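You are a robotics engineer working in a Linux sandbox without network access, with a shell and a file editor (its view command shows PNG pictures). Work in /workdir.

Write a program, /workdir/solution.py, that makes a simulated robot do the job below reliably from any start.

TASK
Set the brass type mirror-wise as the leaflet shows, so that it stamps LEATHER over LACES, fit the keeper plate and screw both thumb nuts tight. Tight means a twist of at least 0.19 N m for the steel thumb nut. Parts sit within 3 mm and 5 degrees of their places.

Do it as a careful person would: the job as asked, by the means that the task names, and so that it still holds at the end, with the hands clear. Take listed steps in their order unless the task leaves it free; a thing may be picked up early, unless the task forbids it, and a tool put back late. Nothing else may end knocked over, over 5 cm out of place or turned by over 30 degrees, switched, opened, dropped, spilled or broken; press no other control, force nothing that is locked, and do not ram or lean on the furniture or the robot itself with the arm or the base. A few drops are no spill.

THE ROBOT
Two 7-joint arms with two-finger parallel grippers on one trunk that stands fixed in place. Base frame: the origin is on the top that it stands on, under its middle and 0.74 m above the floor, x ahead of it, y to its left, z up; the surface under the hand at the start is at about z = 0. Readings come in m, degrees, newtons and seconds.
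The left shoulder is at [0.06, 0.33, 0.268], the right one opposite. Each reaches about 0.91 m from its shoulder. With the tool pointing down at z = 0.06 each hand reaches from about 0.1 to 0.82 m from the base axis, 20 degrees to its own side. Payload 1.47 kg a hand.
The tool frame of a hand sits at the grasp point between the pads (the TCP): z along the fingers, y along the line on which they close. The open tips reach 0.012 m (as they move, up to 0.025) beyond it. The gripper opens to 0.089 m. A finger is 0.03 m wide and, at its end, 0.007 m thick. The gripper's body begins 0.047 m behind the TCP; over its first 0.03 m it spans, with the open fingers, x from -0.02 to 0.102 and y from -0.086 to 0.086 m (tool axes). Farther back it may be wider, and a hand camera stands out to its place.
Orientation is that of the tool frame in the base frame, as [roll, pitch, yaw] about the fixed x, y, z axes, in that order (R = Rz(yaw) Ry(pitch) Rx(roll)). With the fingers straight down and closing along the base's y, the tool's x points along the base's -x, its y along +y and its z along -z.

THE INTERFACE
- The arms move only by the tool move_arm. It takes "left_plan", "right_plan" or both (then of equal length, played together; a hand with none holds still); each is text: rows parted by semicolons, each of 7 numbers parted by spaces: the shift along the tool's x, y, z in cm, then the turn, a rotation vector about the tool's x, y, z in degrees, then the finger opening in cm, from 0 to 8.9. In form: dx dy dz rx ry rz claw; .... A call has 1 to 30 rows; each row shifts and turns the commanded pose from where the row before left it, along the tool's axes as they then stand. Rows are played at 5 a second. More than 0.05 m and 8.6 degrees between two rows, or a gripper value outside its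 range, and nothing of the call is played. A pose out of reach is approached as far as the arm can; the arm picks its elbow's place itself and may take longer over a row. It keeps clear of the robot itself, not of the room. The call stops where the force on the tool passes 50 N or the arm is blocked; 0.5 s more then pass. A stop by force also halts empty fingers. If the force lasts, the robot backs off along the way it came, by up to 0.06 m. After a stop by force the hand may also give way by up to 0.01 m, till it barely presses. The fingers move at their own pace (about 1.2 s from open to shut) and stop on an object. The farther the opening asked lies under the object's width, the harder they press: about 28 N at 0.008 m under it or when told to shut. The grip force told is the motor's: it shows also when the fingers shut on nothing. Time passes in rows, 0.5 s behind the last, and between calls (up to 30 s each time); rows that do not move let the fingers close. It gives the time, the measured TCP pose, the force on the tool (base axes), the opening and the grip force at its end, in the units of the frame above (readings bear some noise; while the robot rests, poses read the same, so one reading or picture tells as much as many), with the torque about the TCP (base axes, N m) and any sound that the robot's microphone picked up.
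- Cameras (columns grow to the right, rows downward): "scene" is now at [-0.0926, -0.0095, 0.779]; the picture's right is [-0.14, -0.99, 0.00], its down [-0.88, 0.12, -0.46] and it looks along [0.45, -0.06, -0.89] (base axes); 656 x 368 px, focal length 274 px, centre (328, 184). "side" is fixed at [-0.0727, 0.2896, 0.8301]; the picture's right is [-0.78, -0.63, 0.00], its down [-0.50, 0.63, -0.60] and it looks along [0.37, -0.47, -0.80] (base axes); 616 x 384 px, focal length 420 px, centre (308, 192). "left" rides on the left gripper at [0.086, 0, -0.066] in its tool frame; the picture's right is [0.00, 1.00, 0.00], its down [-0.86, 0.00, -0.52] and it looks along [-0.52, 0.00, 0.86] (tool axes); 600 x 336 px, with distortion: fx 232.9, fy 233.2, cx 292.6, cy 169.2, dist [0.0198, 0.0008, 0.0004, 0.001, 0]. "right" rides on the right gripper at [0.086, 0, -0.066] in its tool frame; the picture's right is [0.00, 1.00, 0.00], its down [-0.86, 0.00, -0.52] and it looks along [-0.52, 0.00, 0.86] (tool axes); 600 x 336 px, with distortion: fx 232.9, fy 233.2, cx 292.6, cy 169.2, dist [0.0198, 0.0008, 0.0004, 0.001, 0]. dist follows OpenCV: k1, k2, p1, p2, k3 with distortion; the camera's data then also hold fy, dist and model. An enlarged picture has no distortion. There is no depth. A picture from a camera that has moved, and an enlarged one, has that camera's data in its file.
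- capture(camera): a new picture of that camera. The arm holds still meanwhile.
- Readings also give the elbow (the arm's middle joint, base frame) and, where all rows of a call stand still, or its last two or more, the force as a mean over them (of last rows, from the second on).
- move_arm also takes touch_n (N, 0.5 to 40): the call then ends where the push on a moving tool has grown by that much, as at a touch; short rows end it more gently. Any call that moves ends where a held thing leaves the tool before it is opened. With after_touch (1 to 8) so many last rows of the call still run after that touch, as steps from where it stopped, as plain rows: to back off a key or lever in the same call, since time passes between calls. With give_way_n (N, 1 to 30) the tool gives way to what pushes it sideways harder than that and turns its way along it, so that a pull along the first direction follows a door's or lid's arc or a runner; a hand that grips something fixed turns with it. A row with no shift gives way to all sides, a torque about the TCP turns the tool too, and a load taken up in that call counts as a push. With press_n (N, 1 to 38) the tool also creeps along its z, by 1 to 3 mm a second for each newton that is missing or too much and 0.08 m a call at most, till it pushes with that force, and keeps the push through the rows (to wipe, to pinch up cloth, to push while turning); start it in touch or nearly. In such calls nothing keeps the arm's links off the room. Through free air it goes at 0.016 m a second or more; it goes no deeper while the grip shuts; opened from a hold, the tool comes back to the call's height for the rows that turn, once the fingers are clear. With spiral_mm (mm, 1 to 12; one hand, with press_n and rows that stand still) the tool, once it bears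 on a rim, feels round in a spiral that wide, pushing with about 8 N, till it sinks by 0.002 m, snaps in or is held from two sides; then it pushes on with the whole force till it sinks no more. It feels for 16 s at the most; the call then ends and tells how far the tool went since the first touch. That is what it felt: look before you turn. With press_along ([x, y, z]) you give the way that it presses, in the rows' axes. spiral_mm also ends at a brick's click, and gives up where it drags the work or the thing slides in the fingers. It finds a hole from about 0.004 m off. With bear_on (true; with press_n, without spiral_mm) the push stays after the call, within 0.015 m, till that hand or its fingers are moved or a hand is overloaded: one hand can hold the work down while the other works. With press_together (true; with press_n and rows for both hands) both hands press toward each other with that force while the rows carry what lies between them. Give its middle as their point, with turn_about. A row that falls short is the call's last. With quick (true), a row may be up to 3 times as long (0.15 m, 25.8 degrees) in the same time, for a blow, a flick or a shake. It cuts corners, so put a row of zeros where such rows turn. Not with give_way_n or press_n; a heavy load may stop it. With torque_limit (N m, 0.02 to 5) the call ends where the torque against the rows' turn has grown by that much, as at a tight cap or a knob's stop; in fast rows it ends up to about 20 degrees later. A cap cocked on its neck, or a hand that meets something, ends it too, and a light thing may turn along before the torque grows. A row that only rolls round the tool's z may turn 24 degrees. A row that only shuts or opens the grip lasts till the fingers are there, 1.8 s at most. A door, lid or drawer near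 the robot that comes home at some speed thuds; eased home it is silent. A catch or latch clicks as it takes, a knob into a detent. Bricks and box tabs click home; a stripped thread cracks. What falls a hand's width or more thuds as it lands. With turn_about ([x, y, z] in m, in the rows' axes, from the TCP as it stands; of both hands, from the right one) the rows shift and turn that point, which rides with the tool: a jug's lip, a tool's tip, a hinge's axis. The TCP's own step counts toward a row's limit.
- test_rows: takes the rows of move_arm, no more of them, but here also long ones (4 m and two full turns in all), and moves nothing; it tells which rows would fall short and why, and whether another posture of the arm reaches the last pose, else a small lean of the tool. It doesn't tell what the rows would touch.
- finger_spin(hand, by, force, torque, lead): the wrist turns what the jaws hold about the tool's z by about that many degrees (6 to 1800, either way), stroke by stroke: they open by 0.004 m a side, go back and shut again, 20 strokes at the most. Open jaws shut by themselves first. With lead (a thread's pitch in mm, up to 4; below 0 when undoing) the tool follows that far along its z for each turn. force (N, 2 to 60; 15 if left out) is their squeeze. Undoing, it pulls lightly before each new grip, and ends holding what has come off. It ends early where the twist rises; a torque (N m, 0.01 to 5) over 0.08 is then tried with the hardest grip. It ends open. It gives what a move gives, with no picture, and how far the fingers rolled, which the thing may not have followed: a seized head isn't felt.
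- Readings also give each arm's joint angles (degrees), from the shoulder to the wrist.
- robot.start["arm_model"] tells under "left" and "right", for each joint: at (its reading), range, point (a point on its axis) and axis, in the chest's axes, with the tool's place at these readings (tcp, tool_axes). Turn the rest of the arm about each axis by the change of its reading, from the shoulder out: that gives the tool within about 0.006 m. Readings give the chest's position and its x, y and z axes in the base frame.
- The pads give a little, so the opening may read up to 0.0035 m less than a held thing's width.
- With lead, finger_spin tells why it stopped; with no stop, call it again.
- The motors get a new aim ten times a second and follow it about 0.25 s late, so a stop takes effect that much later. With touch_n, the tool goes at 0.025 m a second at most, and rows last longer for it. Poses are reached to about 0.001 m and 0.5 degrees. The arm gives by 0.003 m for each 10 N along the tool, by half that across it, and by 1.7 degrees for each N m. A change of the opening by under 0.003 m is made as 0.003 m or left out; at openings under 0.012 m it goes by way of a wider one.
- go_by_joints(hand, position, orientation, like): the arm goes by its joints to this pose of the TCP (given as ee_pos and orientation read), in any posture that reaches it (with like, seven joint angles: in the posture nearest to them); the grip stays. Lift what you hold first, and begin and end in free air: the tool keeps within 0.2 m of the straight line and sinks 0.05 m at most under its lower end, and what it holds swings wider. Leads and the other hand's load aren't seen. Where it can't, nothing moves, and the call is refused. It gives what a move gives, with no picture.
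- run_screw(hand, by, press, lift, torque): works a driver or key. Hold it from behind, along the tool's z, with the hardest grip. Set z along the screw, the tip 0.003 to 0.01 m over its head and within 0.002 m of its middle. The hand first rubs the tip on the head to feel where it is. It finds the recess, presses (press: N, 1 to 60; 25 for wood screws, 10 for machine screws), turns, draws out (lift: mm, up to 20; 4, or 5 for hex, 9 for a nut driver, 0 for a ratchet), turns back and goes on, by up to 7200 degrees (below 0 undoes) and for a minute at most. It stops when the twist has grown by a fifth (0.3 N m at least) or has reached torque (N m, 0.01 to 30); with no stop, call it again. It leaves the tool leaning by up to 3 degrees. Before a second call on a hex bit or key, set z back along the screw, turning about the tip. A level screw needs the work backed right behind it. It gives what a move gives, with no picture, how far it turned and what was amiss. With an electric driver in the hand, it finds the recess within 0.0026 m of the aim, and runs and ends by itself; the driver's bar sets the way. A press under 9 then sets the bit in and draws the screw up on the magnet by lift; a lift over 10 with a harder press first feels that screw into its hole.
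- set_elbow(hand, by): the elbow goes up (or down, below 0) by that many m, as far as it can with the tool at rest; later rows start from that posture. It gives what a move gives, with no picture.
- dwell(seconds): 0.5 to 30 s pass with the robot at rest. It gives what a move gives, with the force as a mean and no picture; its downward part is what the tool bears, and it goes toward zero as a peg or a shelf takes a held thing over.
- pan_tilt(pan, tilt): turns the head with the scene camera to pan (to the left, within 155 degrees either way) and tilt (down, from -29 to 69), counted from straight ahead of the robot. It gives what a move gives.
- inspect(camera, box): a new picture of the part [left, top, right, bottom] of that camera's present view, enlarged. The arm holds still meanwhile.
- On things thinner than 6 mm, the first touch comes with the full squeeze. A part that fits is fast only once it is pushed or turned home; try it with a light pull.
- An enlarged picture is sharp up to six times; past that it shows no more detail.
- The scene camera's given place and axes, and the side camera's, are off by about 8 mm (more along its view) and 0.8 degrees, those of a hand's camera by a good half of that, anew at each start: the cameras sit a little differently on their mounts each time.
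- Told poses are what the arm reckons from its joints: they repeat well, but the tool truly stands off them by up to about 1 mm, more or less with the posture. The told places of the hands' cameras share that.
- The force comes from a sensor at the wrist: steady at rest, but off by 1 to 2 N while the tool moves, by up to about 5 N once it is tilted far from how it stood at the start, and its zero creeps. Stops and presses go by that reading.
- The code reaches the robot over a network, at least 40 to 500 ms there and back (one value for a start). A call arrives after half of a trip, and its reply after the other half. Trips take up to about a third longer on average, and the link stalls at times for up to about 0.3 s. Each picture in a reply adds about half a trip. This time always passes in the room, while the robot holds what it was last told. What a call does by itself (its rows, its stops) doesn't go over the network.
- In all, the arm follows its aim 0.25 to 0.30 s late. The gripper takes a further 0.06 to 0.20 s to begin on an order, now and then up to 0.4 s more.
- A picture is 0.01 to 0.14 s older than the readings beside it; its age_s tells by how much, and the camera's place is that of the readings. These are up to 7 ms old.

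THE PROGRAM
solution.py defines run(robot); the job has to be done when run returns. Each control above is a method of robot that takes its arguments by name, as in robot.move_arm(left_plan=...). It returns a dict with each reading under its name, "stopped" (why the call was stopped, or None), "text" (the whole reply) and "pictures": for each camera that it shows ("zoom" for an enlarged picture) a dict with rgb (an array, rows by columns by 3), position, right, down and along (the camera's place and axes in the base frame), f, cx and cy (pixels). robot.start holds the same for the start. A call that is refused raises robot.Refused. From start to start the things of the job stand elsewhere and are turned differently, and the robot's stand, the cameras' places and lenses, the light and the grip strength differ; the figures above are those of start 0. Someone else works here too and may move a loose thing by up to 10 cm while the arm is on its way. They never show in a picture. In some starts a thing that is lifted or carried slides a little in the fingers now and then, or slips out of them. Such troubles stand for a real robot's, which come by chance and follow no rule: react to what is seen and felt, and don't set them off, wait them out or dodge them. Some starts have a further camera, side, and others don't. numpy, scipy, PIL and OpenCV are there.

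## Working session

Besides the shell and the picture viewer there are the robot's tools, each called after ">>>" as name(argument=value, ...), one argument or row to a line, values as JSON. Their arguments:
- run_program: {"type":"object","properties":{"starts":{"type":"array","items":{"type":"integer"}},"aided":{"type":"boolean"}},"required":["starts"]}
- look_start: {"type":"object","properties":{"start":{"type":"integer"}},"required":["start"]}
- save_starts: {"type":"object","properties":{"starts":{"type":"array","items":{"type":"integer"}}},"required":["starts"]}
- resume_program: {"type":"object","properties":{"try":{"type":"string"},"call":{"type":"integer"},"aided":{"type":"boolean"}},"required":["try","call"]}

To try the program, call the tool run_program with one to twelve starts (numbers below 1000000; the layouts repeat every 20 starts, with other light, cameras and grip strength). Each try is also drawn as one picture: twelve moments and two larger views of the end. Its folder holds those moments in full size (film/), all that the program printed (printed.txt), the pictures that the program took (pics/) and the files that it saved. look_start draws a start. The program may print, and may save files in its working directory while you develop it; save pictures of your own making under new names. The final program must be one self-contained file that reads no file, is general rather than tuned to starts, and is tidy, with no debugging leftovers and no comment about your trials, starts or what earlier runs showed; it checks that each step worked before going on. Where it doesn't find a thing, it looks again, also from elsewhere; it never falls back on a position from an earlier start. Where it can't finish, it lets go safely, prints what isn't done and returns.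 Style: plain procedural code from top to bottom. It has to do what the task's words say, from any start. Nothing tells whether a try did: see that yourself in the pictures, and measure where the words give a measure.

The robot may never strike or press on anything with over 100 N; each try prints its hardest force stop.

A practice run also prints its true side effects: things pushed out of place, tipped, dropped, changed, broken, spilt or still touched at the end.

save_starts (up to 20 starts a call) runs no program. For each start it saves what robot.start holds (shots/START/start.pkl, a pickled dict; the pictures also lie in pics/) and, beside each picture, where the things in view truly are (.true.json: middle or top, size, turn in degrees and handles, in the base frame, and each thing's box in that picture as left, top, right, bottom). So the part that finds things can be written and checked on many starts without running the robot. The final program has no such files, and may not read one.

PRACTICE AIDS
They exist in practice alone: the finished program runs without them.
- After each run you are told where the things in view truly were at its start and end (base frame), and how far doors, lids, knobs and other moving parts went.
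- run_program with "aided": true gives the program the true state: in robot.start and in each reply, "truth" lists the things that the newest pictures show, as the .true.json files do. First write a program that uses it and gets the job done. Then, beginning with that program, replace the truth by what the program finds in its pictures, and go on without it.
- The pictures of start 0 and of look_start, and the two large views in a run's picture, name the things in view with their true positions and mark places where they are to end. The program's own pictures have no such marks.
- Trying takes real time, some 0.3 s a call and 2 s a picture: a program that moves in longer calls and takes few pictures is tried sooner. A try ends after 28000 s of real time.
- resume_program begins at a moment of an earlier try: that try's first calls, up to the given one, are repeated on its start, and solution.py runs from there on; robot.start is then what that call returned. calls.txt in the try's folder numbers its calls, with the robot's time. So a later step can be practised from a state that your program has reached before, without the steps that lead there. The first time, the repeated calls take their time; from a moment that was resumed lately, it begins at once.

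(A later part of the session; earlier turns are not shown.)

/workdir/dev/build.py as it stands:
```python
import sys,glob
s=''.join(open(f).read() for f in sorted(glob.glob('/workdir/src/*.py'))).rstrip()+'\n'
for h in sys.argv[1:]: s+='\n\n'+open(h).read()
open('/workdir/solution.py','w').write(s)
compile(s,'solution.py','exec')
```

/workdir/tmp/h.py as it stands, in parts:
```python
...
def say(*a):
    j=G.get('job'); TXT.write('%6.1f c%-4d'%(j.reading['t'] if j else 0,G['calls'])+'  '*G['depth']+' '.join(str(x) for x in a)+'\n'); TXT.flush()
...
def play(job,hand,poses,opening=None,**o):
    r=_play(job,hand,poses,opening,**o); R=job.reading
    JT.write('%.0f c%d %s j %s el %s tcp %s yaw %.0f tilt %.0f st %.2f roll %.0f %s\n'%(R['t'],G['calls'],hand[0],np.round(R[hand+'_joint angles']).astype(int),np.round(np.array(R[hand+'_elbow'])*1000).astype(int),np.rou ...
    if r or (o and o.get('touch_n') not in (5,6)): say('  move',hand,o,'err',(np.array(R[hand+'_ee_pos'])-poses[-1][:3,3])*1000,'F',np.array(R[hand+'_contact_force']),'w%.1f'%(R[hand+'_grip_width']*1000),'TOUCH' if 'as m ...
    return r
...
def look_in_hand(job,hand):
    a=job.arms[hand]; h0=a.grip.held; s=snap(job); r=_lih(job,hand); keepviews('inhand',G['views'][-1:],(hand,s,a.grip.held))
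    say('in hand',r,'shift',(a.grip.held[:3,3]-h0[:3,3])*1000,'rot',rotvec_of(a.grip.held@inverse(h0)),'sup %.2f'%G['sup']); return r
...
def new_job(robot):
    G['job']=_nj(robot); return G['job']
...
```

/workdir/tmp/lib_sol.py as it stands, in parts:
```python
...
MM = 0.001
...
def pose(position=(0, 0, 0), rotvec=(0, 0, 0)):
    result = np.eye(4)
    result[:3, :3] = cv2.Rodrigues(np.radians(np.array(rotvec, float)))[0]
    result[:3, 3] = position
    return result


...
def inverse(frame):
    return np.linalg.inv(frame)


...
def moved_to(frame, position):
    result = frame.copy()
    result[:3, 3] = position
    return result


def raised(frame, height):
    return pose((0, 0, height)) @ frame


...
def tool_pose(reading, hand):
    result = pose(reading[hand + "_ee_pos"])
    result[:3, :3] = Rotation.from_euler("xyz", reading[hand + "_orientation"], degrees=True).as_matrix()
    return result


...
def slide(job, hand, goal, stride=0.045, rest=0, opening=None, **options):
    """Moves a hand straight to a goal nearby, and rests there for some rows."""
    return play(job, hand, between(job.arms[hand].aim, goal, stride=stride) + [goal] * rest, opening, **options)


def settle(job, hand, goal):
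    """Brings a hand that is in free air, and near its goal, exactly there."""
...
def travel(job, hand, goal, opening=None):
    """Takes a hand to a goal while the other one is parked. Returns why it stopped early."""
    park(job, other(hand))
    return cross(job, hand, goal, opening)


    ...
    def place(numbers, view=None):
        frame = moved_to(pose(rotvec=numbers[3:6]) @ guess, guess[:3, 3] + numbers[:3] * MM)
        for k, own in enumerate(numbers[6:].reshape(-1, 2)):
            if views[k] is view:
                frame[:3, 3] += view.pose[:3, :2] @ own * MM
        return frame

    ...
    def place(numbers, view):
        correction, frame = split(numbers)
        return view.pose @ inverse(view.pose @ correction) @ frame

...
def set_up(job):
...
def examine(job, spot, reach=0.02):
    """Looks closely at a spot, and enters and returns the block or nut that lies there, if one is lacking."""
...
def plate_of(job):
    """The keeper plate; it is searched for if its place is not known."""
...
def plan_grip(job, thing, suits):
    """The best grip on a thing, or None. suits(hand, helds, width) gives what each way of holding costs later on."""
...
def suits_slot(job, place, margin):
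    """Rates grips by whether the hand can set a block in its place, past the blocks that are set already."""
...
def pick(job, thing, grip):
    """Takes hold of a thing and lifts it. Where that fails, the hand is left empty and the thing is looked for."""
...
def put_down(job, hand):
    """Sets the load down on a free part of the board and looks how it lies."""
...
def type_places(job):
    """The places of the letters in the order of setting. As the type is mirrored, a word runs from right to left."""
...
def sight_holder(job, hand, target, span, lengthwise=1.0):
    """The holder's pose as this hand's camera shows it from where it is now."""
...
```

View /workdir/tmp/m.png

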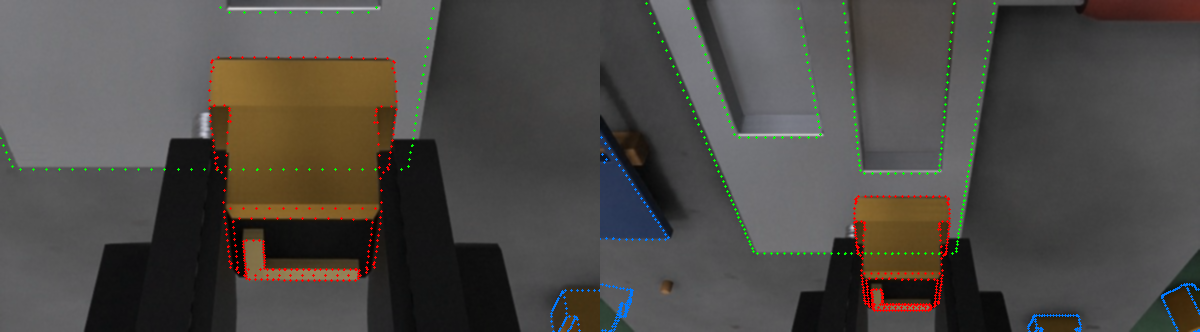

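```bash
cd /workdir && cat > dev/hook_ins.py <<'EOF'
def run(robot):
    job=new_job(robot); set_up(job); plate_of(job)
    T=[t for t in robot.start['truth'] if 'block' in t['name'] and abs(t['centre'][2]-0.026)<0.001 and t['centre'][0]>0.27]
    T.sort(key=lambda t:-min(np.linalg.norm(np.subtract(t['centre'],u['centre'])) for u in robot.start['truth'] if u is not t))
    b=examine(job,np.array(T[0]['centre'])); place=type_places(job)[3]
    g=plan_grip(job,b,suits_slot(job,place,0.002)); pick(job,b,g); hand=g.hand; arm=job.arms[hand]
    def tool_at(holder,x,height): return holder@pose((x,0,height))@place.local@inverse(arm.grip.held)
    travel(job,hand,tool_at(arm.holder,0,0.03)); look_in_hand(job,hand); H=sight_holder(job,hand,place.pose[:3,3],0.17,0.05)
    def off(): return ((tool_pose(job.reading,hand)-tool_at(H,0,0))[:3,3]@job.holder[:3,:3]*1000).round(1),np.array(job.reading[hand+'_contact_force'])
    for x in (0,0.6,-0.6,1.2,-1.2,1.8,-1.8):
        slide(job,hand,tool_at(H,x*MM,0.0105),stride=0.003); settle(job,hand,tool_at(H,x*MM,0.0105)); a=off()[0]
        s=slide(job,hand,tool_at(H,x*MM,0.003),stride=MM,touch_n=8); say('PROBE',x,a,*off(),bool(s))
        slide(job,hand,raised(arm.aim,0.008),stride=0.002)
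    for mode in('press','pos','spiral'):
      for x in (1.8,-1.8):
        slide(job,hand,tool_at(H,x*MM,0.0105),stride=0.003); settle(job,hand,tool_at(H,x*MM,0.0105))
        s=slide(job,hand,tool_at(H,x*MM,0.003),stride=MM,touch_n=6); say(mode,'TOP',x,*off(),bool(s))
        if mode=='spiral':
            s=play(job,hand,[arm.aim]*3,press_n=6,spiral_mm=3); say(mode,*off(),s)
        else:
          a0=arm.aim
          for side in(2.2,-2.2):
            if mode=='press': s=slide(job,hand,pose(job.holder[:3,0]*side*MM)@moved_to(a0,(*a0[:2,3],arm.aim[2,3])),stride=0.3*MM,press_n=4)
            else: s=slide(job,hand,pose(job.holder[:3,0]*side*MM+[0,0,-0.002])@a0,stride=0.3*MM)
            say(mode,'SWEEP',side,*off(),s)
            if off()[0][2]<7: break
        arm.aim=tool_pose(job.reading,hand)
        slide(job,hand,raised(arm.aim,0.012),stride=0.002)
      travel(job,hand,tool_at(arm.holder,0,0.03)); look_in_hand(job,hand)
    put_down(job,hand)
EOF
cat dev/hook_ins.py dev/hook_log.py > tmp/h.py && python3 dev/build.py tmp/h.py
```

```text
(no output)
```

>>> run_program(
  starts=[4],
  aided=true,
)

```text
start 4: the program ran to its end; ended at 383 s after 248 calls; force stops 0; side effects: none; picture: runs/016_start4/film.png
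truly, at the start (base frame, m): type holder middle [0.389, 0.065, 0.029], turned -90.0 degrees; letter l block middle [0.39, -0.095, 0.026], turned -90.0 degrees; letter e block middle [0.442, 0.258, 0.026], turned -112.0 degrees; letter a block middle [0.489, -0.212, 0.026], turned -110.0 degrees; letter t block middle [0.316, 0.281, 0.026], turned -85.0 degrees; letter h block middle [0.514, 0.051, 0.008], turned -16.0 degrees; letter e block middle [0.433, 0.213, 0.026], turned 102.0 degrees; letter r block middle [0.45, -0.15, 0.026], turned -90.0 degrees; letter l block middle [0.292, 0.387, 0.008], turned 98.0 degrees; letter a block middle [0.511, -0.033, 0.012], turned 122.0 degrees; letter c block middle [0.492, 0.264, 0.026], turned -15.0 degrees; letter e block middle [0.307, -0.213, 0.026], turned 50.0 degrees; letter s block middle [0.536, 0.196, 0.011], turned -103.0 degrees; blue keeper plate middle [0.25, 0.065, 0.024], turned -90.0 degrees; steel thumb nut middle [0.26, 0.3, 0.019], turned 157.0 degrees; steel thumb nut middle [0.219, -0.1, 0.019], turned -57.0 degrees
truly, at the end (base frame, m): type holder middle [0.388, 0.065, 0.029], turned -90.0 degrees; letter l block middle [0.391, -0.096, 0.026], turned -90.0 degrees; letter e block middle [0.442, 0.258, 0.026], turned -112.0 degrees; letter a block middle [0.489, -0.212, 0.026], turned -110.0 degrees; letter t block middle [0.316, 0.281, 0.026], turned -85.0 degrees; letter h block middle [0.514, 0.051, 0.008], turned -16.0 degrees; letter e block middle [0.433, 0.213, 0.026], turned 102.0 degrees; letter r block middle [0.45, -0.15, 0.026], turned -90.0 degrees; letter l block middle [0.292, 0.387, 0.008], turned 98.0 degrees; letter a block middle [0.511, -0.033, 0.012], turned 122.0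 degrees; letter c block middle [0.492, 0.264, 0.026], turned -15.0 degrees; letter e block middle [0.367, 0.216, 0.026], turned -105.0 degrees; letter s block middle [0.536, 0.196, 0.011], turned -103.0 degrees; blue keeper plate middle [0.25, 0.065, 0.024], turned -90.0 degrees; steel thumb nut middle [0.26, 0.3, 0.019], turned 157.0 degrees; steel thumb nut middle [0.219, -0.1, 0.019], turned -57.0 degrees
```

```bash
cd /workdir && grep -vE "move " runs/016_start4/log.txt | cut -c1-190 | tail -n 42
```

```text
  97.8 c71  overviews False
 124.5 c88  = examine_plate plate None [248.8  66.2  23.7] tilt2 yaw0.3 s0.94
 158.4 c109 = examine [ 307. -213.] -> block E [ 307.  -212.3   26.2] tilt0 yaw49.7 s1.13
 158.4 c109 pick block E [ 307.  -212.3   26.2] tilt0 yaw49.7 s1.13 | left w18 open27 tilt0 cost0.6 held [ 0.   0.  24.1]
 177.6 c119 = pick True w18.1
 186.9 c125 in hand True shift [0.6 1.3 0.1] rot [-0.  -0.8  0.3] sup 0.86
 186.9 c126 = sight_holder [0.3 0.  0. ] [ 0.   0.  -0.1] sup 0.97
 195.6 c131 PROBE 0 [-0.4 -0.1 10.3] [ 0.1 -0.5  8.4] [-0.5  0.4  1.2] True
 204.2 c137 PROBE 0.6 [ 0.2 -0.  10.8] [ 0.9 -0.4  3.8] [ 2.3 -0.2  0.9] False
 211.7 c142 PROBE -0.6 [-0.5 -0.2 10.5] [ 0.1 -0.2  8.4] [-0.6  0.4  1.1] True
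 220.3 c148 PROBE 1.2 [ 1.   0.1 10.9] [ 1.5 -0.   3.7] [-0.5 -0.1  0. ] False
 228.7 c154 PROBE -1.2 [-1.7  0.2 10.4] [-0.9 -0.3  8.4] [-0.3  0.   1. ] True
 237.6 c160 PROBE 1.8 [ 1.3 -0.3 10.4] [ 1.5 -0.3  3.2] [-0.5 -0.1 -0.2] False
 246.4 c166 PROBE -1.8 [-2.1 -0.6 10.5] [-1.7 -0.9  8.2] [-0.5 -0.2  1. ] True
 255.4 c172 press TOP 1.8 [1.6 0.9 3.8] [-0.6  0.   0.1] False
 257.8 c173 press SWEEP 2.2 [ 2.   0.4 -0. ] [-5.4  0.9  2.3] None
 267.1 c179 press TOP -1.8 [-1.4 -0.9  8.3] [-0.5  0.2  1.3] True
 269.4 c180 press SWEEP 2.2 [ 0.6 -0.9  8.2] [-1.6 -0.1  3.2] None
 273.0 c181 press SWEEP -2.2 [-2.7  0.1  8.4] [ 0.6 -0.2  3.3] None
 278.6 c186 in hand True shift [-0.1  0.   0. ] rot [ 0.1 -0.1 -0.1] sup 0.86
 287.1 c191 pos TOP 1.8 [ 2.2 -1.1  3.1] [-0.6 -0.3  0. ] False
 289.9 c192 pos SWEEP 2.2 [ 2.4 -1.2  0.7] [-4.9 -0.1  1. ] None
 298.9 c198 pos TOP -1.8 [-1.3  0.   8.2] [-0.4  0.1  1.1] True
 301.7 c199 pos SWEEP 2.2 [-0.   0.4  8. ] [-1.5  0.8  5.5] None
 305.5 c200 pos SWEEP -2.2 [-2.7  0.1  8.1] [1.  0.5 4.5] None
 311.1 c205 in hand True shift [-0.  0.  0.] rot [ 0.   0.  -0.1] sup 0.86
 316.1 c207 spiral TOP 1.8 [1.7 0.2 2.7] [-0.4 -0.2 -0.1] False
 323.9 c208 spiral [ 0.6 -0.1  0.2] [-1.  -0.5  1.3] stopped in row 3 (left hand): it sank and bears again, or is held from two sides; the commanded pose is now the measured one
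 332.7 c214 spiral TOP -1.8 [-1.   0.3  8.1] [-0.4  0.2  1.1] True
 337.1 c215 spiral [0.5 0.6 0.1] [-0.6 -0.2  1.1] stopped in row 3 (left hand): it sank and bears again, or is held from two sides; the commanded pose is now the measured one
 342.9 c220 in hand True shift [-0.  0.  0.] rot [0. 0. 0.] sup 0.86
 342.9 c220 put_down left
 348.3 c225   in hand True shift [-0. -0.  0.] rot [ 0.1  0.  -0.1] sup 0.88
 361.8 c234   in hand True shift [-0. -0.  0.] rot [ 0.  -0.   0.1] sup 0.86
 382.2 c248   = examine [368.8 216.2] -> block E [367.  216.7  26.2] tilt0 yaw-105.0 s1.16
 382.2 c248 end cpu 19 elbow -0.47
```

```bash
cd /workdir && ls && wc -l src/*
```

```text
dev
pics
runs
shots
solution.py
src
start0
tmp
   34 src/1_head.py
  127 src/2_geom.py
  118 src/3_shapes.py
  190 src/4_motion.py
  208 src/5_vision.py
  114 src/6_setup.py
  209 src/7_things.py
  109 src/8_stock.py
  150 src/9_grips.py
  135 src/a_handle.py
  117 src/b_type.py
   67 src/c_plate.py
   94 src/d_nuts.py
   12 src/e_run.py
 1684 total
```

```bash
cd /workdir && cat src/1_head.py src/2_geom.py src/3_shapes.py src/4_motion.py
```

```text
"""Sets brass type for LEATHER over LACES, fits the keeper plate and tightens both thumb nuts.

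Poses are 4 x 4 matrices in the base frame; lengths are in metres and angles in degrees.
The holder's frame lies in the middle of its top face, with x toward its handle.
A block's frame lies in its middle, with y toward the letter's head and z out of its face.
"""
from types import SimpleNamespace as Record

import cv2
import numpy as np
from scipy.spatial.transform import Rotation

MM = 0.001
HANDS = ("left", "right")
SIDE = {"left": 1, "right": -1}

BOARD_TOP = 14 * MM
HOLDER_TOP = 30 * MM
SLOT_DEPTH = 8 * MM
STUD_Y = 88 * MM
STUD_HEIGHT = 13 * MM
ROWS = (("LEATHER", 17 * MM, 57.2 * MM), ("LACES", -17 * MM, 41.1 * MM))  # word, x, half length
BLOCK_HALF = np.array([8, 11.5, 12.2]) * MM
PLATE_HALF = np.array([30, 102, 2]) * MM
NUT_HALF = np.array([12.5, 12.5, 5]) * MM
LEAFLET_LEAN = 32

TRAVEL_Z = 0.115
CLOSE_LOOKS = ((0.056, 0.09, 0.105), (0.016, 0, 0.105), (0.056, -0.09, 0.105))
WIDE_LOOKS = ((0.01, 0.06, 0.17), (0.01, -0.06, 0.17))
OPEN = 0.0885
NUT_TORQUE = 0.28


# ---------------------------------------------------------------- geometry

def pose(position=(0, 0, 0), rotvec=(0, 0, 0)):
    result = np.eye(4)
    result[:3, :3] = cv2.Rodrigues(np.radians(np.array(rotvec, float)))[0]
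    result[:3, 3] = position
    return result


def turn(x=0, y=0, z=0):
    return pose(rotvec=(x, y, z))


def rotvec_of(frame):
    return Rotation.from_matrix(frame[:3, :3]).as_rotvec(degrees=True)


def inverse(frame):
    return np.linalg.inv(frame)


def apply(frame, points):
    return np.asarray(points) @ frame[:3, :3].T + frame[:3, 3]


def moved_to(frame, position):
    result = frame.copy()
    result[:3, 3] = position
    return result


def raised(frame, height):
    return pose((0, 0, height)) @ frame


def unit(vector):
    return vector / np.maximum(np.linalg.norm(vector, axis=-1, keepdims=True), 1e-9)


def heading(vector):
    return np.degrees(np.arctan2(vector[1], vector[0]))


def wrap(angle):
    return (angle + 180) % 360 - 180


def slant(vector):
    """The angle between a unit vector and straight up."""
    return np.degrees(np.arccos(np.clip(vector[2], -1, 1)))


def apart(one, another):
    """The distance and the angle between two poses."""
    step = inverse(one) @ another
    return np.linalg.norm(step[:3, 3]), np.linalg.norm(rotvec_of(step))


def level(frame):
    """The frame turned by the least angle that points its z straight up."""
    axis = unit(np.cross(frame[:3, 2], [0, 0, 1]))
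    return moved_to(pose(rotvec=axis * slant(frame[:3, 2])) @ frame, frame[:3, 3])


def tool_down(position, yaw, tilt=0):
    """A tool pose with the fingers down; a positive tilt raises the camera."""
    return pose(position) @ turn(z=yaw) @ turn(y=180) @ turn(y=tilt)


def boxes(*spans):
    """Boxes, as frames and half sizes, from (x0, x1, y0, y1, z0, z1) in mm."""
    spans = np.array(spans, float).reshape(-1, 3, 2) * MM
    frames = np.tile(np.eye(4), (len(spans), 1, 1))
    frames[:, :3, 3] = spans.mean(axis=2)
    return frames, np.abs(spans[..., 1] - spans[..., 0]) / 2


def corners(solid):
    """For each box, its eight corners."""
    signs = np.array(list(np.ndindex(2, 2, 2))) * 2 - 1
    return np.array([apply(frame, signs * half) for frame, half in zip(*solid)])


def placed(frame, solid):
    return frame @ solid[0], solid[1]


def joined(solids):
    solids = [boxes(), *solids]
    return np.concatenate([s[0] for s in solids]), np.concatenate([s[1] for s in solids])


def clearance(frames, solid, obstacles, enough=0.02):
    """For each pose of a solid, its least gap to the obstacles, by separating axes."""
    moving = np.asarray(frames)[:, None] @ solid[0]
    offset = moving[:, :, None, :3, 3] - obstacles[0][:, :3, 3]
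    outside = np.abs(np.einsum("nmoi,oij->nmoj", offset, obstacles[0][:, :3, :3])) - obstacles[1]
    rough = np.linalg.norm(np.maximum(outside, 0), axis=-1) - np.linalg.norm(solid[1], axis=1)[:, None]
    n, m, o = np.nonzero(rough < enough)
    axes = moving[n, m, :3, :3]
    r = axes.transpose(0, 2, 1) @ obstacles[0][o, :3, :3]
    t = np.einsum("ki,kij->kj", -offset[n, m, o], axes)
    a, b, size = solid[1][m], obstacles[1][o], np.abs(r)
    gap = np.maximum((np.abs(t) - a - np.einsum("kij,kj->ki", size, b)).max(axis=1),
                     (np.abs(np.einsum("ki,kij->kj", t, r)) - b - np.einsum("ki,kij->kj", a, size)).max(axis=1))
    for i, j in np.ndindex(3, 3):
        i1, i2, j1, j2 = (i + 1) % 3, (i + 2) % 3, (j + 1) % 3, (j + 2) % 3
        along = (np.abs(t[:, i2] * r[:, i1, j] - t[:, i1] * r[:, i2, j])
                 - a[:, i1] * size[:, i2, j] - a[:, i2] * size[:, i1, j]
                 - b[:, j1] * size[:, i, j2] - b[:, j2] * size[:, i, j1])
        length = np.hypot(r[:, i1, j], r[:, i2, j])
        gap = np.where(length > 0.05, np.maximum(gap, along / np.maximum(length, 0.05)), gap)
    least = np.full(len(moving), enough)
    np.minimum.at(least, n, gap)
    return least


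def hidden(points, eye, solid, shrink=0.0):
    """Tells for each point whether a box stands between it and the eye."""
    frames, halves = solid[0], solid[1] - shrink
    start = np.einsum("oi,oij->oj", eye - frames[:, :3, 3], frames[:, :3, :3])
    way = np.einsum("ni,oij->noj", points - eye, frames[:, :3, :3]) + 1e-12
    one, other = (-halves - start) / way, (halves - start) / way
    enter, leave = np.minimum(one, other).max(axis=2), np.maximum(one, other).min(axis=2)
    return ((enter < leave) & (enter < 1) & (leave > 0)).any(axis=1)


# ---------------------------------------------------------------- shapes

def edges(corners, step, closed=True, sign=0):
    """Points along a line of corners given in mm, as rows of (point, direction, sign).

    The sign is 1 where the left of the line, seen from above, is the brighter side, else 0.
    """
    corners = np.array(corners, float)
    if closed:
        corners = np.vstack([corners, corners[:1]])
    rows = []
    for start, end in zip(corners, corners[1:]):
        count = max(1, round(np.linalg.norm(end - start) / step))
        for part in (np.arange(count) + 0.5) / count:
            rows.append([*(start + (end - start) * part) * MM, *unit(end - start), sign])
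    return np.array(rows)


def rectangle(x0, x1, y0, y1, z):
    return [(x0, y0, z), (x1, y0, z), (x1, y1, z), (x0, y1, z)]


def ring(radius, z, count):
    angles = np.linspace(0, 2 * np.pi, count, endpoint=False)
    zero = np.zeros(count)
    return np.column_stack([radius * MM * np.cos(angles), radius * MM * np.sin(angles), zero + z * MM,
                            -np.sin(angles), np.cos(angles), zero, zero])


def fingertip(opening):
    """How far the fingers reach past the TCP; their links swing them forward as they close."""
    return np.sqrt(0.055 ** 2 - (opening / 2 - 0.009) ** 2) - 0.0299


def finger_solid(opening):
    gap, tip = opening / 2 / MM, fingertip(opening) / MM
    spans = []
    for s in (-1, 1):
        spans += [(-15.5, 15.5, s * gap, s * (gap + 7), tip - 40, tip),
                  (-12, 12, s * gap, s * (gap + 13.5), tip - 40, tip - 6),
                  (-16, 16, s * gap, s * (gap + 34), tip - 72, tip - 40)]
    return boxes(*spans)


def hand_solid(opening):
    wide = max(62, opening / 2 / MM + 42)
    return joined([finger_solid(opening),
                   boxes((-21, 21, -wide, wide, -77, -47), (-40, 40, -wide, wide, -160, -77),
                         (20, 104, -25, 25, -125, -47), (-52, 52, -52, 52, -300, -160))])


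HOLDER_OUTLINE = edges(rectangle(-37.8, 37.8, -104.8, 104.8, 0), 2.5, sign=1)
HOLDER_SLOTS = np.vstack([edges(rectangle(5, 29, -57.2, 57.2, 0), 2.5),
                          edges(rectangle(-29, -5, -41.1, 41.1, 0), 2.5)])
HOLDER_HANDLE = np.vstack([edges([(58, y, -8), (110, y, -8)], 2.5, closed=False) for y in (-7, 7)])
BOARD_OUTLINE = edges(rectangle(-135, 145, -300, 300, -16), 8)
BOARD_SOLID = boxes((-135, 145, -300, 300, -30, -16))
HOLDER_SOLID = boxes((-38, 38, -105, 105, -16, -8), (-38, -29, -105, 105, -8, 0), (-5, 5, -105, 105, -8, 0),
                     (29, 38, -105, 105, -8, 0), (5, 29, 57, 105, -8, 0), (5, 29, -105, -57, -8, 0),
                     (-29, -5, 41, 105, -8, 0), (-29, -5, -105, -41, -8, 0), (38, 117, -8, 8, -16, 0),
                     (-3, 3, 85, 91, 0, 13), (-3, 3, -91, -85, 0, 13))
RESTS_SOLID = boxes((-134, -66, 55, 65, -16, -8), (-134, -66, -65, -55, -16, -8),
                    (-97.5, -92.5, 157.5, 162.5, -16, -11), (-97.5, -92.5, -162.5, -157.5, -16, -11))
TABLE_SOLID = boxes((-500, 1000, -1000, 1000, -100, 0))
ROBOT_SOLID = boxes((-60, 65, -60, 60, 0, 800), (-10, 130, 260, 400, 0, 330), (-10, 130, -400, -260, 0, 330))

ROOM_SOLID = boxes((-500, 600, 680, 900, 0, 900), (-500, 600, -900, -680, 0, 900), (390, 600, -900, 900, 0, 900),
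                   (270, 600, 300, 900, 0, 900), (270, 600, -900, -300, 0, 900))  # the hands keep out of these

LEAFLET_FOOT = edges([(x, y, z) for x, y, z in ((37.5, 210, 60), (0, 210, 0), (0, -210, 0), (37.5, -210, 60))],
                     5, closed=False, sign=1)
LEAFLET_SOLID = placed(turn(y=LEAFLET_LEAN), boxes((-1, 10, -213, 213, 0, 300)))

BLOCK_SOLID = boxes((-8, 8, -11.5, 11.5, -12.2, -4.4), (-8, 8, -9, 9, -4.4, 9.6), (-6.2, 6.2, -7, 7, 9.6, 12.2))
BLOCK_CORE = boxes((-8, 8, -11.5, 11.5, -11.4, -4.4), (-8, 8, -9, 9, -11.4, 9.6))
BLOCK_PANEL = rectangle(-7.45, 7.45, -7.95, 7.95, 10.6)
BLOCK_PROFILE = [(-11.5, -11.7), (11.5, -11.7), (11.5, -4.4), (9, -4.4), (9, 9.6), (-9, 9.6), (-9, -4.4),
                 (-11.5, -4.4)]
BLOCK_EDGES = np.vstack([edges([(x, y, z) for y, z in BLOCK_PROFILE], 1.5) for x in (-8, 8)]
                        + [edges([(-8, y, z), (8, y, z)], 1.5, closed=False) for y, z in BLOCK_PROFILE])

BRASS_AREA = 600 * MM ** 2  # about what a block shows
LETTER_OUTLINES = {  # the raised, mirrored letters as x,y in tenths of a mm; a bar parts off an inner outline
    "L": "53,68 23,68 23,-45 -53,-45 -53,-68 53,-68",
    "E": "-49,68 -49,45 25,45 25,12 -43,12 -43,-11 25,-11 25,-45 -53,-45 -53,-68 53,-68 53,68",
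    "A": "-16,68 -61,-68 -35,-68 -23,-33 23,-33 35,-68 61,-68 16,68 | 0,45 17,-11 -17,-11",
    "T": "61,68 -61,68 -61,45 -15,45 -15,-68 15,-68 15,45 61,45",
    "H": "61,68 31,68 31,14 -31,14 -31,68 -61,68 -61,-68 -31,-68 -31,-10 31,-10 31,-68 61,-68",
    "R": "-16,68 -28,65 -42,58 -49,51 -54,42 -56,32 -55,19 -52,10 -47,1 -38,-6 -27,-11 -62,-68 -30,-68 0,-16 32,-16 "
         "32,-68 61,-68 61,68 | -26,34 -20,42 -12,45 32,45 32,6 -6,6 -17,9 -23,14 -27,23",
    "C": "-14,68 -28,65 -42,57 -54,46 -60,31 -37,24 -27,38 -15,44 -2,46 10,44 18,40 27,29 32,15 32,-7 28,-25 18,-39 "
         "8,-44 -10,-45 -22,-41 -31,-34 -38,-20 -62,-30 -51,-49 -42,-57 -23,-66 -10,-68 15,-66 27,-62 38,-55 46,-48 "
         "53,-38 58,-25 61,-10 61,7 56,32 51,43 36,58 23,64 6,68",
    "S": "-19,67 -37,62 -50,52 -57,34 -29,31 -24,39 -16,45 -5,48 6,48 16,45 22,42 26,33 24,25 15,19 -34,7 -51,-3 "
         "-59,-13 -61,-26 -60,-37 -55,-49 -47,-57 -38,-62 -26,-66 -13,-68 5,-68 20,-66 33,-63 45,-57 57,-44 62,-31 "
         "34,-27 28,-36 18,-44 -6,-47 -17,-45 -25,-42 -31,-36 -32,-28 -29,-22 -21,-16 26,-4 44,5 52,14 55,25 55,39 "
         "50,50 38,60 16,67",
}
LETTERS = {letter: [np.array([(*map(int, point.split(",")), 122) for point in part.split()]) / 10
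                    for part in text.split("|")] for letter, text in LETTER_OUTLINES.items()}
LETTER_EDGES = {letter: np.vstack([edges(part, 0.7, sign=1) for part in parts]) for letter, parts in LETTERS.items()}

PLATE_SOLID = boxes((-30, 30, -102, 102, -2, 2))
PLATE_EDGES = np.vstack([edges(rectangle(-30, 30, -102, 102, 2), 2.5),
                         edges(rectangle(7.2, 26.8, -57.3, 57.3, 2), 2.5),
                         edges(rectangle(-26.8, -7.2, -41.3, 41.3, 2), 2.5),
                         ring(3.6, 2, 16) + [0, STUD_Y, 0, 0, 0, 0, 0],
                         ring(3.6, 2, 16) - [0, STUD_Y, 0, 0, 0, 0, 0]])

NUT_SOLID = joined([placed(turn(z=a), boxes((-12.3, 12.3, -3.3, 3.3, -5, 5))) for a in range(0, 180, 30)])
NUT_CORE = joined([placed(turn(z=a), boxes((-11.3, 11.3, -3, 3, -5, 5))) for a in range(0, 180, 30)])
NUT_EDGES = np.vstack([ring(radius, z, count) for radius, count in ((11.7, 48), (3.6, 24)) for z in (5, -5)])

SOLIDS = {"block": BLOCK_SOLID, "nut": NUT_SOLID, "plate": PLATE_SOLID}
CORES = {"block": BLOCK_CORE, "nut": NUT_CORE, "plate": None}
COUNTS = {"block": 12, "nut": 2}


# ---------------------------------------------------------------- moving

def tool_pose(reading, hand):
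    result = pose(reading[hand + "_ee_pos"])
    result[:3, :3] = Rotation.from_euler("xyz", reading[hand + "_orientation"], degrees=True).as_matrix()
    return result


def other(hand):
    return HANDS[1 - HANDS.index(hand)]


def shoulder(hand):
    return np.array([0.06, 0.33 * SIDE[hand], 0.268])


def posture(hand, tool):
    """The arm's strain (1 at the edge of what is safe) and roughly its joint angles, with the elbow on top."""
    along = tool[:3, 2]
    flange = tool[:3, 3] - 0.247 * along - shoulder(hand)
    forearm = np.array([*unit(flange[:2]), -0.6])
    for _ in range(4):
        offset = unit(forearm - along * (forearm @ along))
        wrist = flange - 0.076 * offset
        out, span = np.hypot(*wrist[:2]), np.linalg.norm(wrist)
        rise = np.arctan2(wrist[2], out) + np.arccos(np.clip((span ** 2 - 0.0347) / (0.5954 * span), -1, 1))
        dip = np.arctan2(wrist[2] - 0.2977 * np.sin(rise), out - 0.2977 * np.cos(rise)) - 0.2225
        forearm = np.array([*unit(wrist[:2]) * np.cos(dip), np.sin(dip)])
    bend = np.degrees(np.arccos(np.clip(forearm @ along, -1, 1)))
    inward = -SIDE[hand] * heading(wrist)
    elbow_out = -0.2977 * np.cos(rise) * np.sin(np.radians(np.clip(inward + 25, 0, 90)))
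    strain = max(abs(span - 0.392) / 0.242, (100 - bend) / 88, (bend - 100) / 50, elbow_out / 0.14)
    return strain, [inward, 80 - np.degrees(rise), 0, 10 + np.degrees(rise - dip), 0, bend,
                    SIDE[hand] * heading(offset @ tool[:3, :3])]


def strain_at(hand, tool):
    strain, joints = posture(hand, tool)
    return max(strain, abs(joints[6]) / 165)


def thing_solid(thing):
    return placed(thing.pose, SOLIDS[thing.kind])


def fixtures(job):
    return joined([TABLE_SOLID, placed(job.holder, joined([BOARD_SOLID, HOLDER_SOLID, RESTS_SOLID]))])


def surroundings(job, without=None):
    return joined([fixtures(job)] + [thing_solid(thing) for thing in job.things if thing is not without])


def obstacles(job, hand, without=None):
    """All that this hand must keep clear of."""
    return joined([surroundings(job, without), ROBOT_SOLID, placed(job.leaflet, LEAFLET_SOLID),
                   placed(job.holder, ROOM_SOLID), placed(park_pose(job, other(hand)), hand_solid(OPEN))])


def park_pose(job, hand):
    return tool_down((0.36, job.holder[1, 3] + 0.52 * SIDE[hand], 0.2), 180)


def swing_and_yaw(tool):
    """Splits a tool's attitude into a lean, as a rotation vector, and a yaw."""
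    upright = level(tool @ turn(y=180))
    return rotvec_of(tool @ turn(y=180) @ upright.T), heading(upright[:3, 0])


def between(start, end, laps=0, pivot=None, stride=0.045, swing=7):
    """Poses from start to end, at most a stride and a swing apart: straight, or in an arc about a pivot."""
    (lean0, yaw0), (lean1, yaw1) = swing_and_yaw(start), swing_and_yaw(end)
    spin = wrap(yaw1 - yaw0) + 360 * laps
    a, b = start[:3, 3], end[:3, 3]
    length = np.linalg.norm(b - a) * (1 if pivot is None else 1.3)
    count = int(np.ceil(max(length / stride, np.hypot(spin, np.linalg.norm(lean1 - lean0)) / swing, 1)))
    poses = []
    for part in np.arange(1, count + 1) / count:
        point = a + (b - a) * part
        if pivot is not None:
            radius = (1 - part) * np.hypot(*(a - pivot)[:2]) + part * np.hypot(*(b - pivot)[:2])
            point[:2] = pivot[:2] + radius * unit((point - pivot)[:2])
        poses.append(pose(point, lean0 + (lean1 - lean0) * part) @ tool_down((0, 0, 0), yaw0 + spin * part))
    return poses


def play(job, hand, poses, opening=None, **options):
    """Moves a hand through poses. Returns why it stopped early, or None."""
    arm = job.arms[hand]
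    arm.opening = arm.opening if opening is None else opening
    for first in range(0, len(poses), 30):
        chain = [arm.aim] + poses[first:first + 30]
        steps = [inverse(a) @ b for a, b in zip(chain, chain[1:])]
        rows = [[*step[:3, 3] * 100, *rotvec_of(step), arm.opening * 100] for step in steps]
        plan = ";".join(" ".join(f"{value:.4f}" for value in row) for row in rows)
        job.reading = job.robot.move_arm(**{hand + "_plan": plan}, **options)
        stopped = job.reading["stopped"] or ("out of reach" if "out of reach" in job.reading["text"] else None)
        arm.aim = tool_pose(job.reading, hand) if stopped or "press_n" in options else chain[-1]
        if stopped:
            return stopped
    return None


def slide(job, hand, goal, stride=0.045, rest=0, opening=None, **options):
    """Moves a hand straight to a goal nearby, and rests there for some rows."""
    return play(job, hand, between(job.arms[hand].aim, goal, stride=stride) + [goal] * rest, opening, **options)


def settle(job, hand, goal):
    """Brings a hand that is in free air, and near its goal, exactly there."""
    for _ in range(3):
        job.arms[hand].aim = tool_pose(job.reading, hand)
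        distance, angle = apart(job.arms[hand].aim, goal)
        if distance < 0.3 * MM and angle < 0.3:
            break
        stopped = slide(job, hand, goal, stride=0.01, rest=1)
        if stopped:
            return stopped
    return None


def set_grip(job, hand, opening):
    play(job, hand, [job.arms[hand].aim] * 2, opening)
    return job.reading[hand + "_grip_width"]


def hop(job, hand, goals):
    """Goes to poses in free air by the joints, which keeps the elbow on top. Returns why it stopped early."""
    for goal in goals:
        try:
            job.reading = job.robot.go_by_joints(
                hand=hand, position=goal[:3, 3].tolist(), like=[float(angle) for angle in posture(hand, goal)[1]],
                orientation=Rotation.from_matrix(goal[:3, :3]).as_euler("xyz", degrees=True).tolist())
            job.arms[hand].aim, stopped = tool_pose(job.reading, hand), job.reading["stopped"]
        except job.robot.Refused:  # near the other arm, only rows are allowed
            stopped = slide(job, hand, goal)
        if stopped:
            return stopped
    return None


def route(job, hand, start, end, solid):
    """Short hops on a safe way between two poses at travelling height, or None if there is no such way."""
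    avoid = obstacles(job, hand)
    room = min(clearance([start, end], solid, avoid).min() - MM, 0.012)
    limit = max(1.03, posture(hand, start)[0] + 0.05, posture(hand, end)[0] + 0.02)
    roll = job.reading[hand + "_joint angles"][6]
    via = tool_down((0.36, 0.1 * SIDE[hand], 0.14), 180 + heading((0.3, -0.23 * SIDE[hand])))
    ways = [[(start, end, laps, pivot)] for pivot in (None, shoulder(hand)) for laps in (0, -1, 1)]
    ways += [[(start, via, first), (via, end, second)] for first in (0, -1, 1) for second in (0, -1, 1)]
    for legs in ways:
        steps = [step for leg in legs for step in between(*leg, stride=0.02)]
        strains, joints = zip(*(posture(hand, step) for step in steps))
        rolls = np.unwrap([roll] + [angles[6] for angles in joints], period=360)
        if max(strains) <= limit and np.abs(rolls[1:]).max() < 178 and clearance(steps, solid, avoid).min() > room:
            return [step for leg in legs for step in between(*leg, stride=0.12, swing=100)]
    return None


def cross(job, hand, goal, opening=None):
    """Lifts a hand and its load, carries them across and lowers them to a goal. Returns why it stopped early."""
    arm = job.arms[hand]
    arm.parked, arm.aim = False, tool_pose(job.reading, hand)
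    opening = arm.opening if opening is None else opening
    solid = hand_solid(min(opening, arm.opening))
    if arm.load is not None:
        solid = joined([hand_solid(arm.grip.width), placed(arm.grip.held, SOLIDS[arm.load.kind])])
    start, end = (raised(tool, max(0, TRAVEL_Z - tool[2, 3])) for tool in (arm.aim, goal))
    hops = route(job, hand, start, end, solid)
    stopped = "no safe way" if hops is None else None
    if not stopped and (apart(arm.aim, start)[0] > 5 * MM or opening < arm.opening):
        stopped = slide(job, hand, start, opening=min(opening, arm.opening))
    stopped = stopped or hop(job, hand, hops) or slide(job, hand, goal, stride=0.02, rest=2, opening=opening)
    if stopped:
        arm.setbacks.append(goal)
    return stopped


def park(job, hand):
    if not job.arms[hand].parked and all(cross(job, hand, park_pose(job, hand)) for _ in range(3)):
        raise RuntimeError(f"the {hand} hand cannot get out of the way")
    job.arms[hand].parked = True


def travel(job, hand, goal, opening=None):
    """Takes a hand to a goal while the other one is parked. Returns why it stopped early."""
    park(job, other(hand))
    return cross(job, hand, goal, opening)
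```

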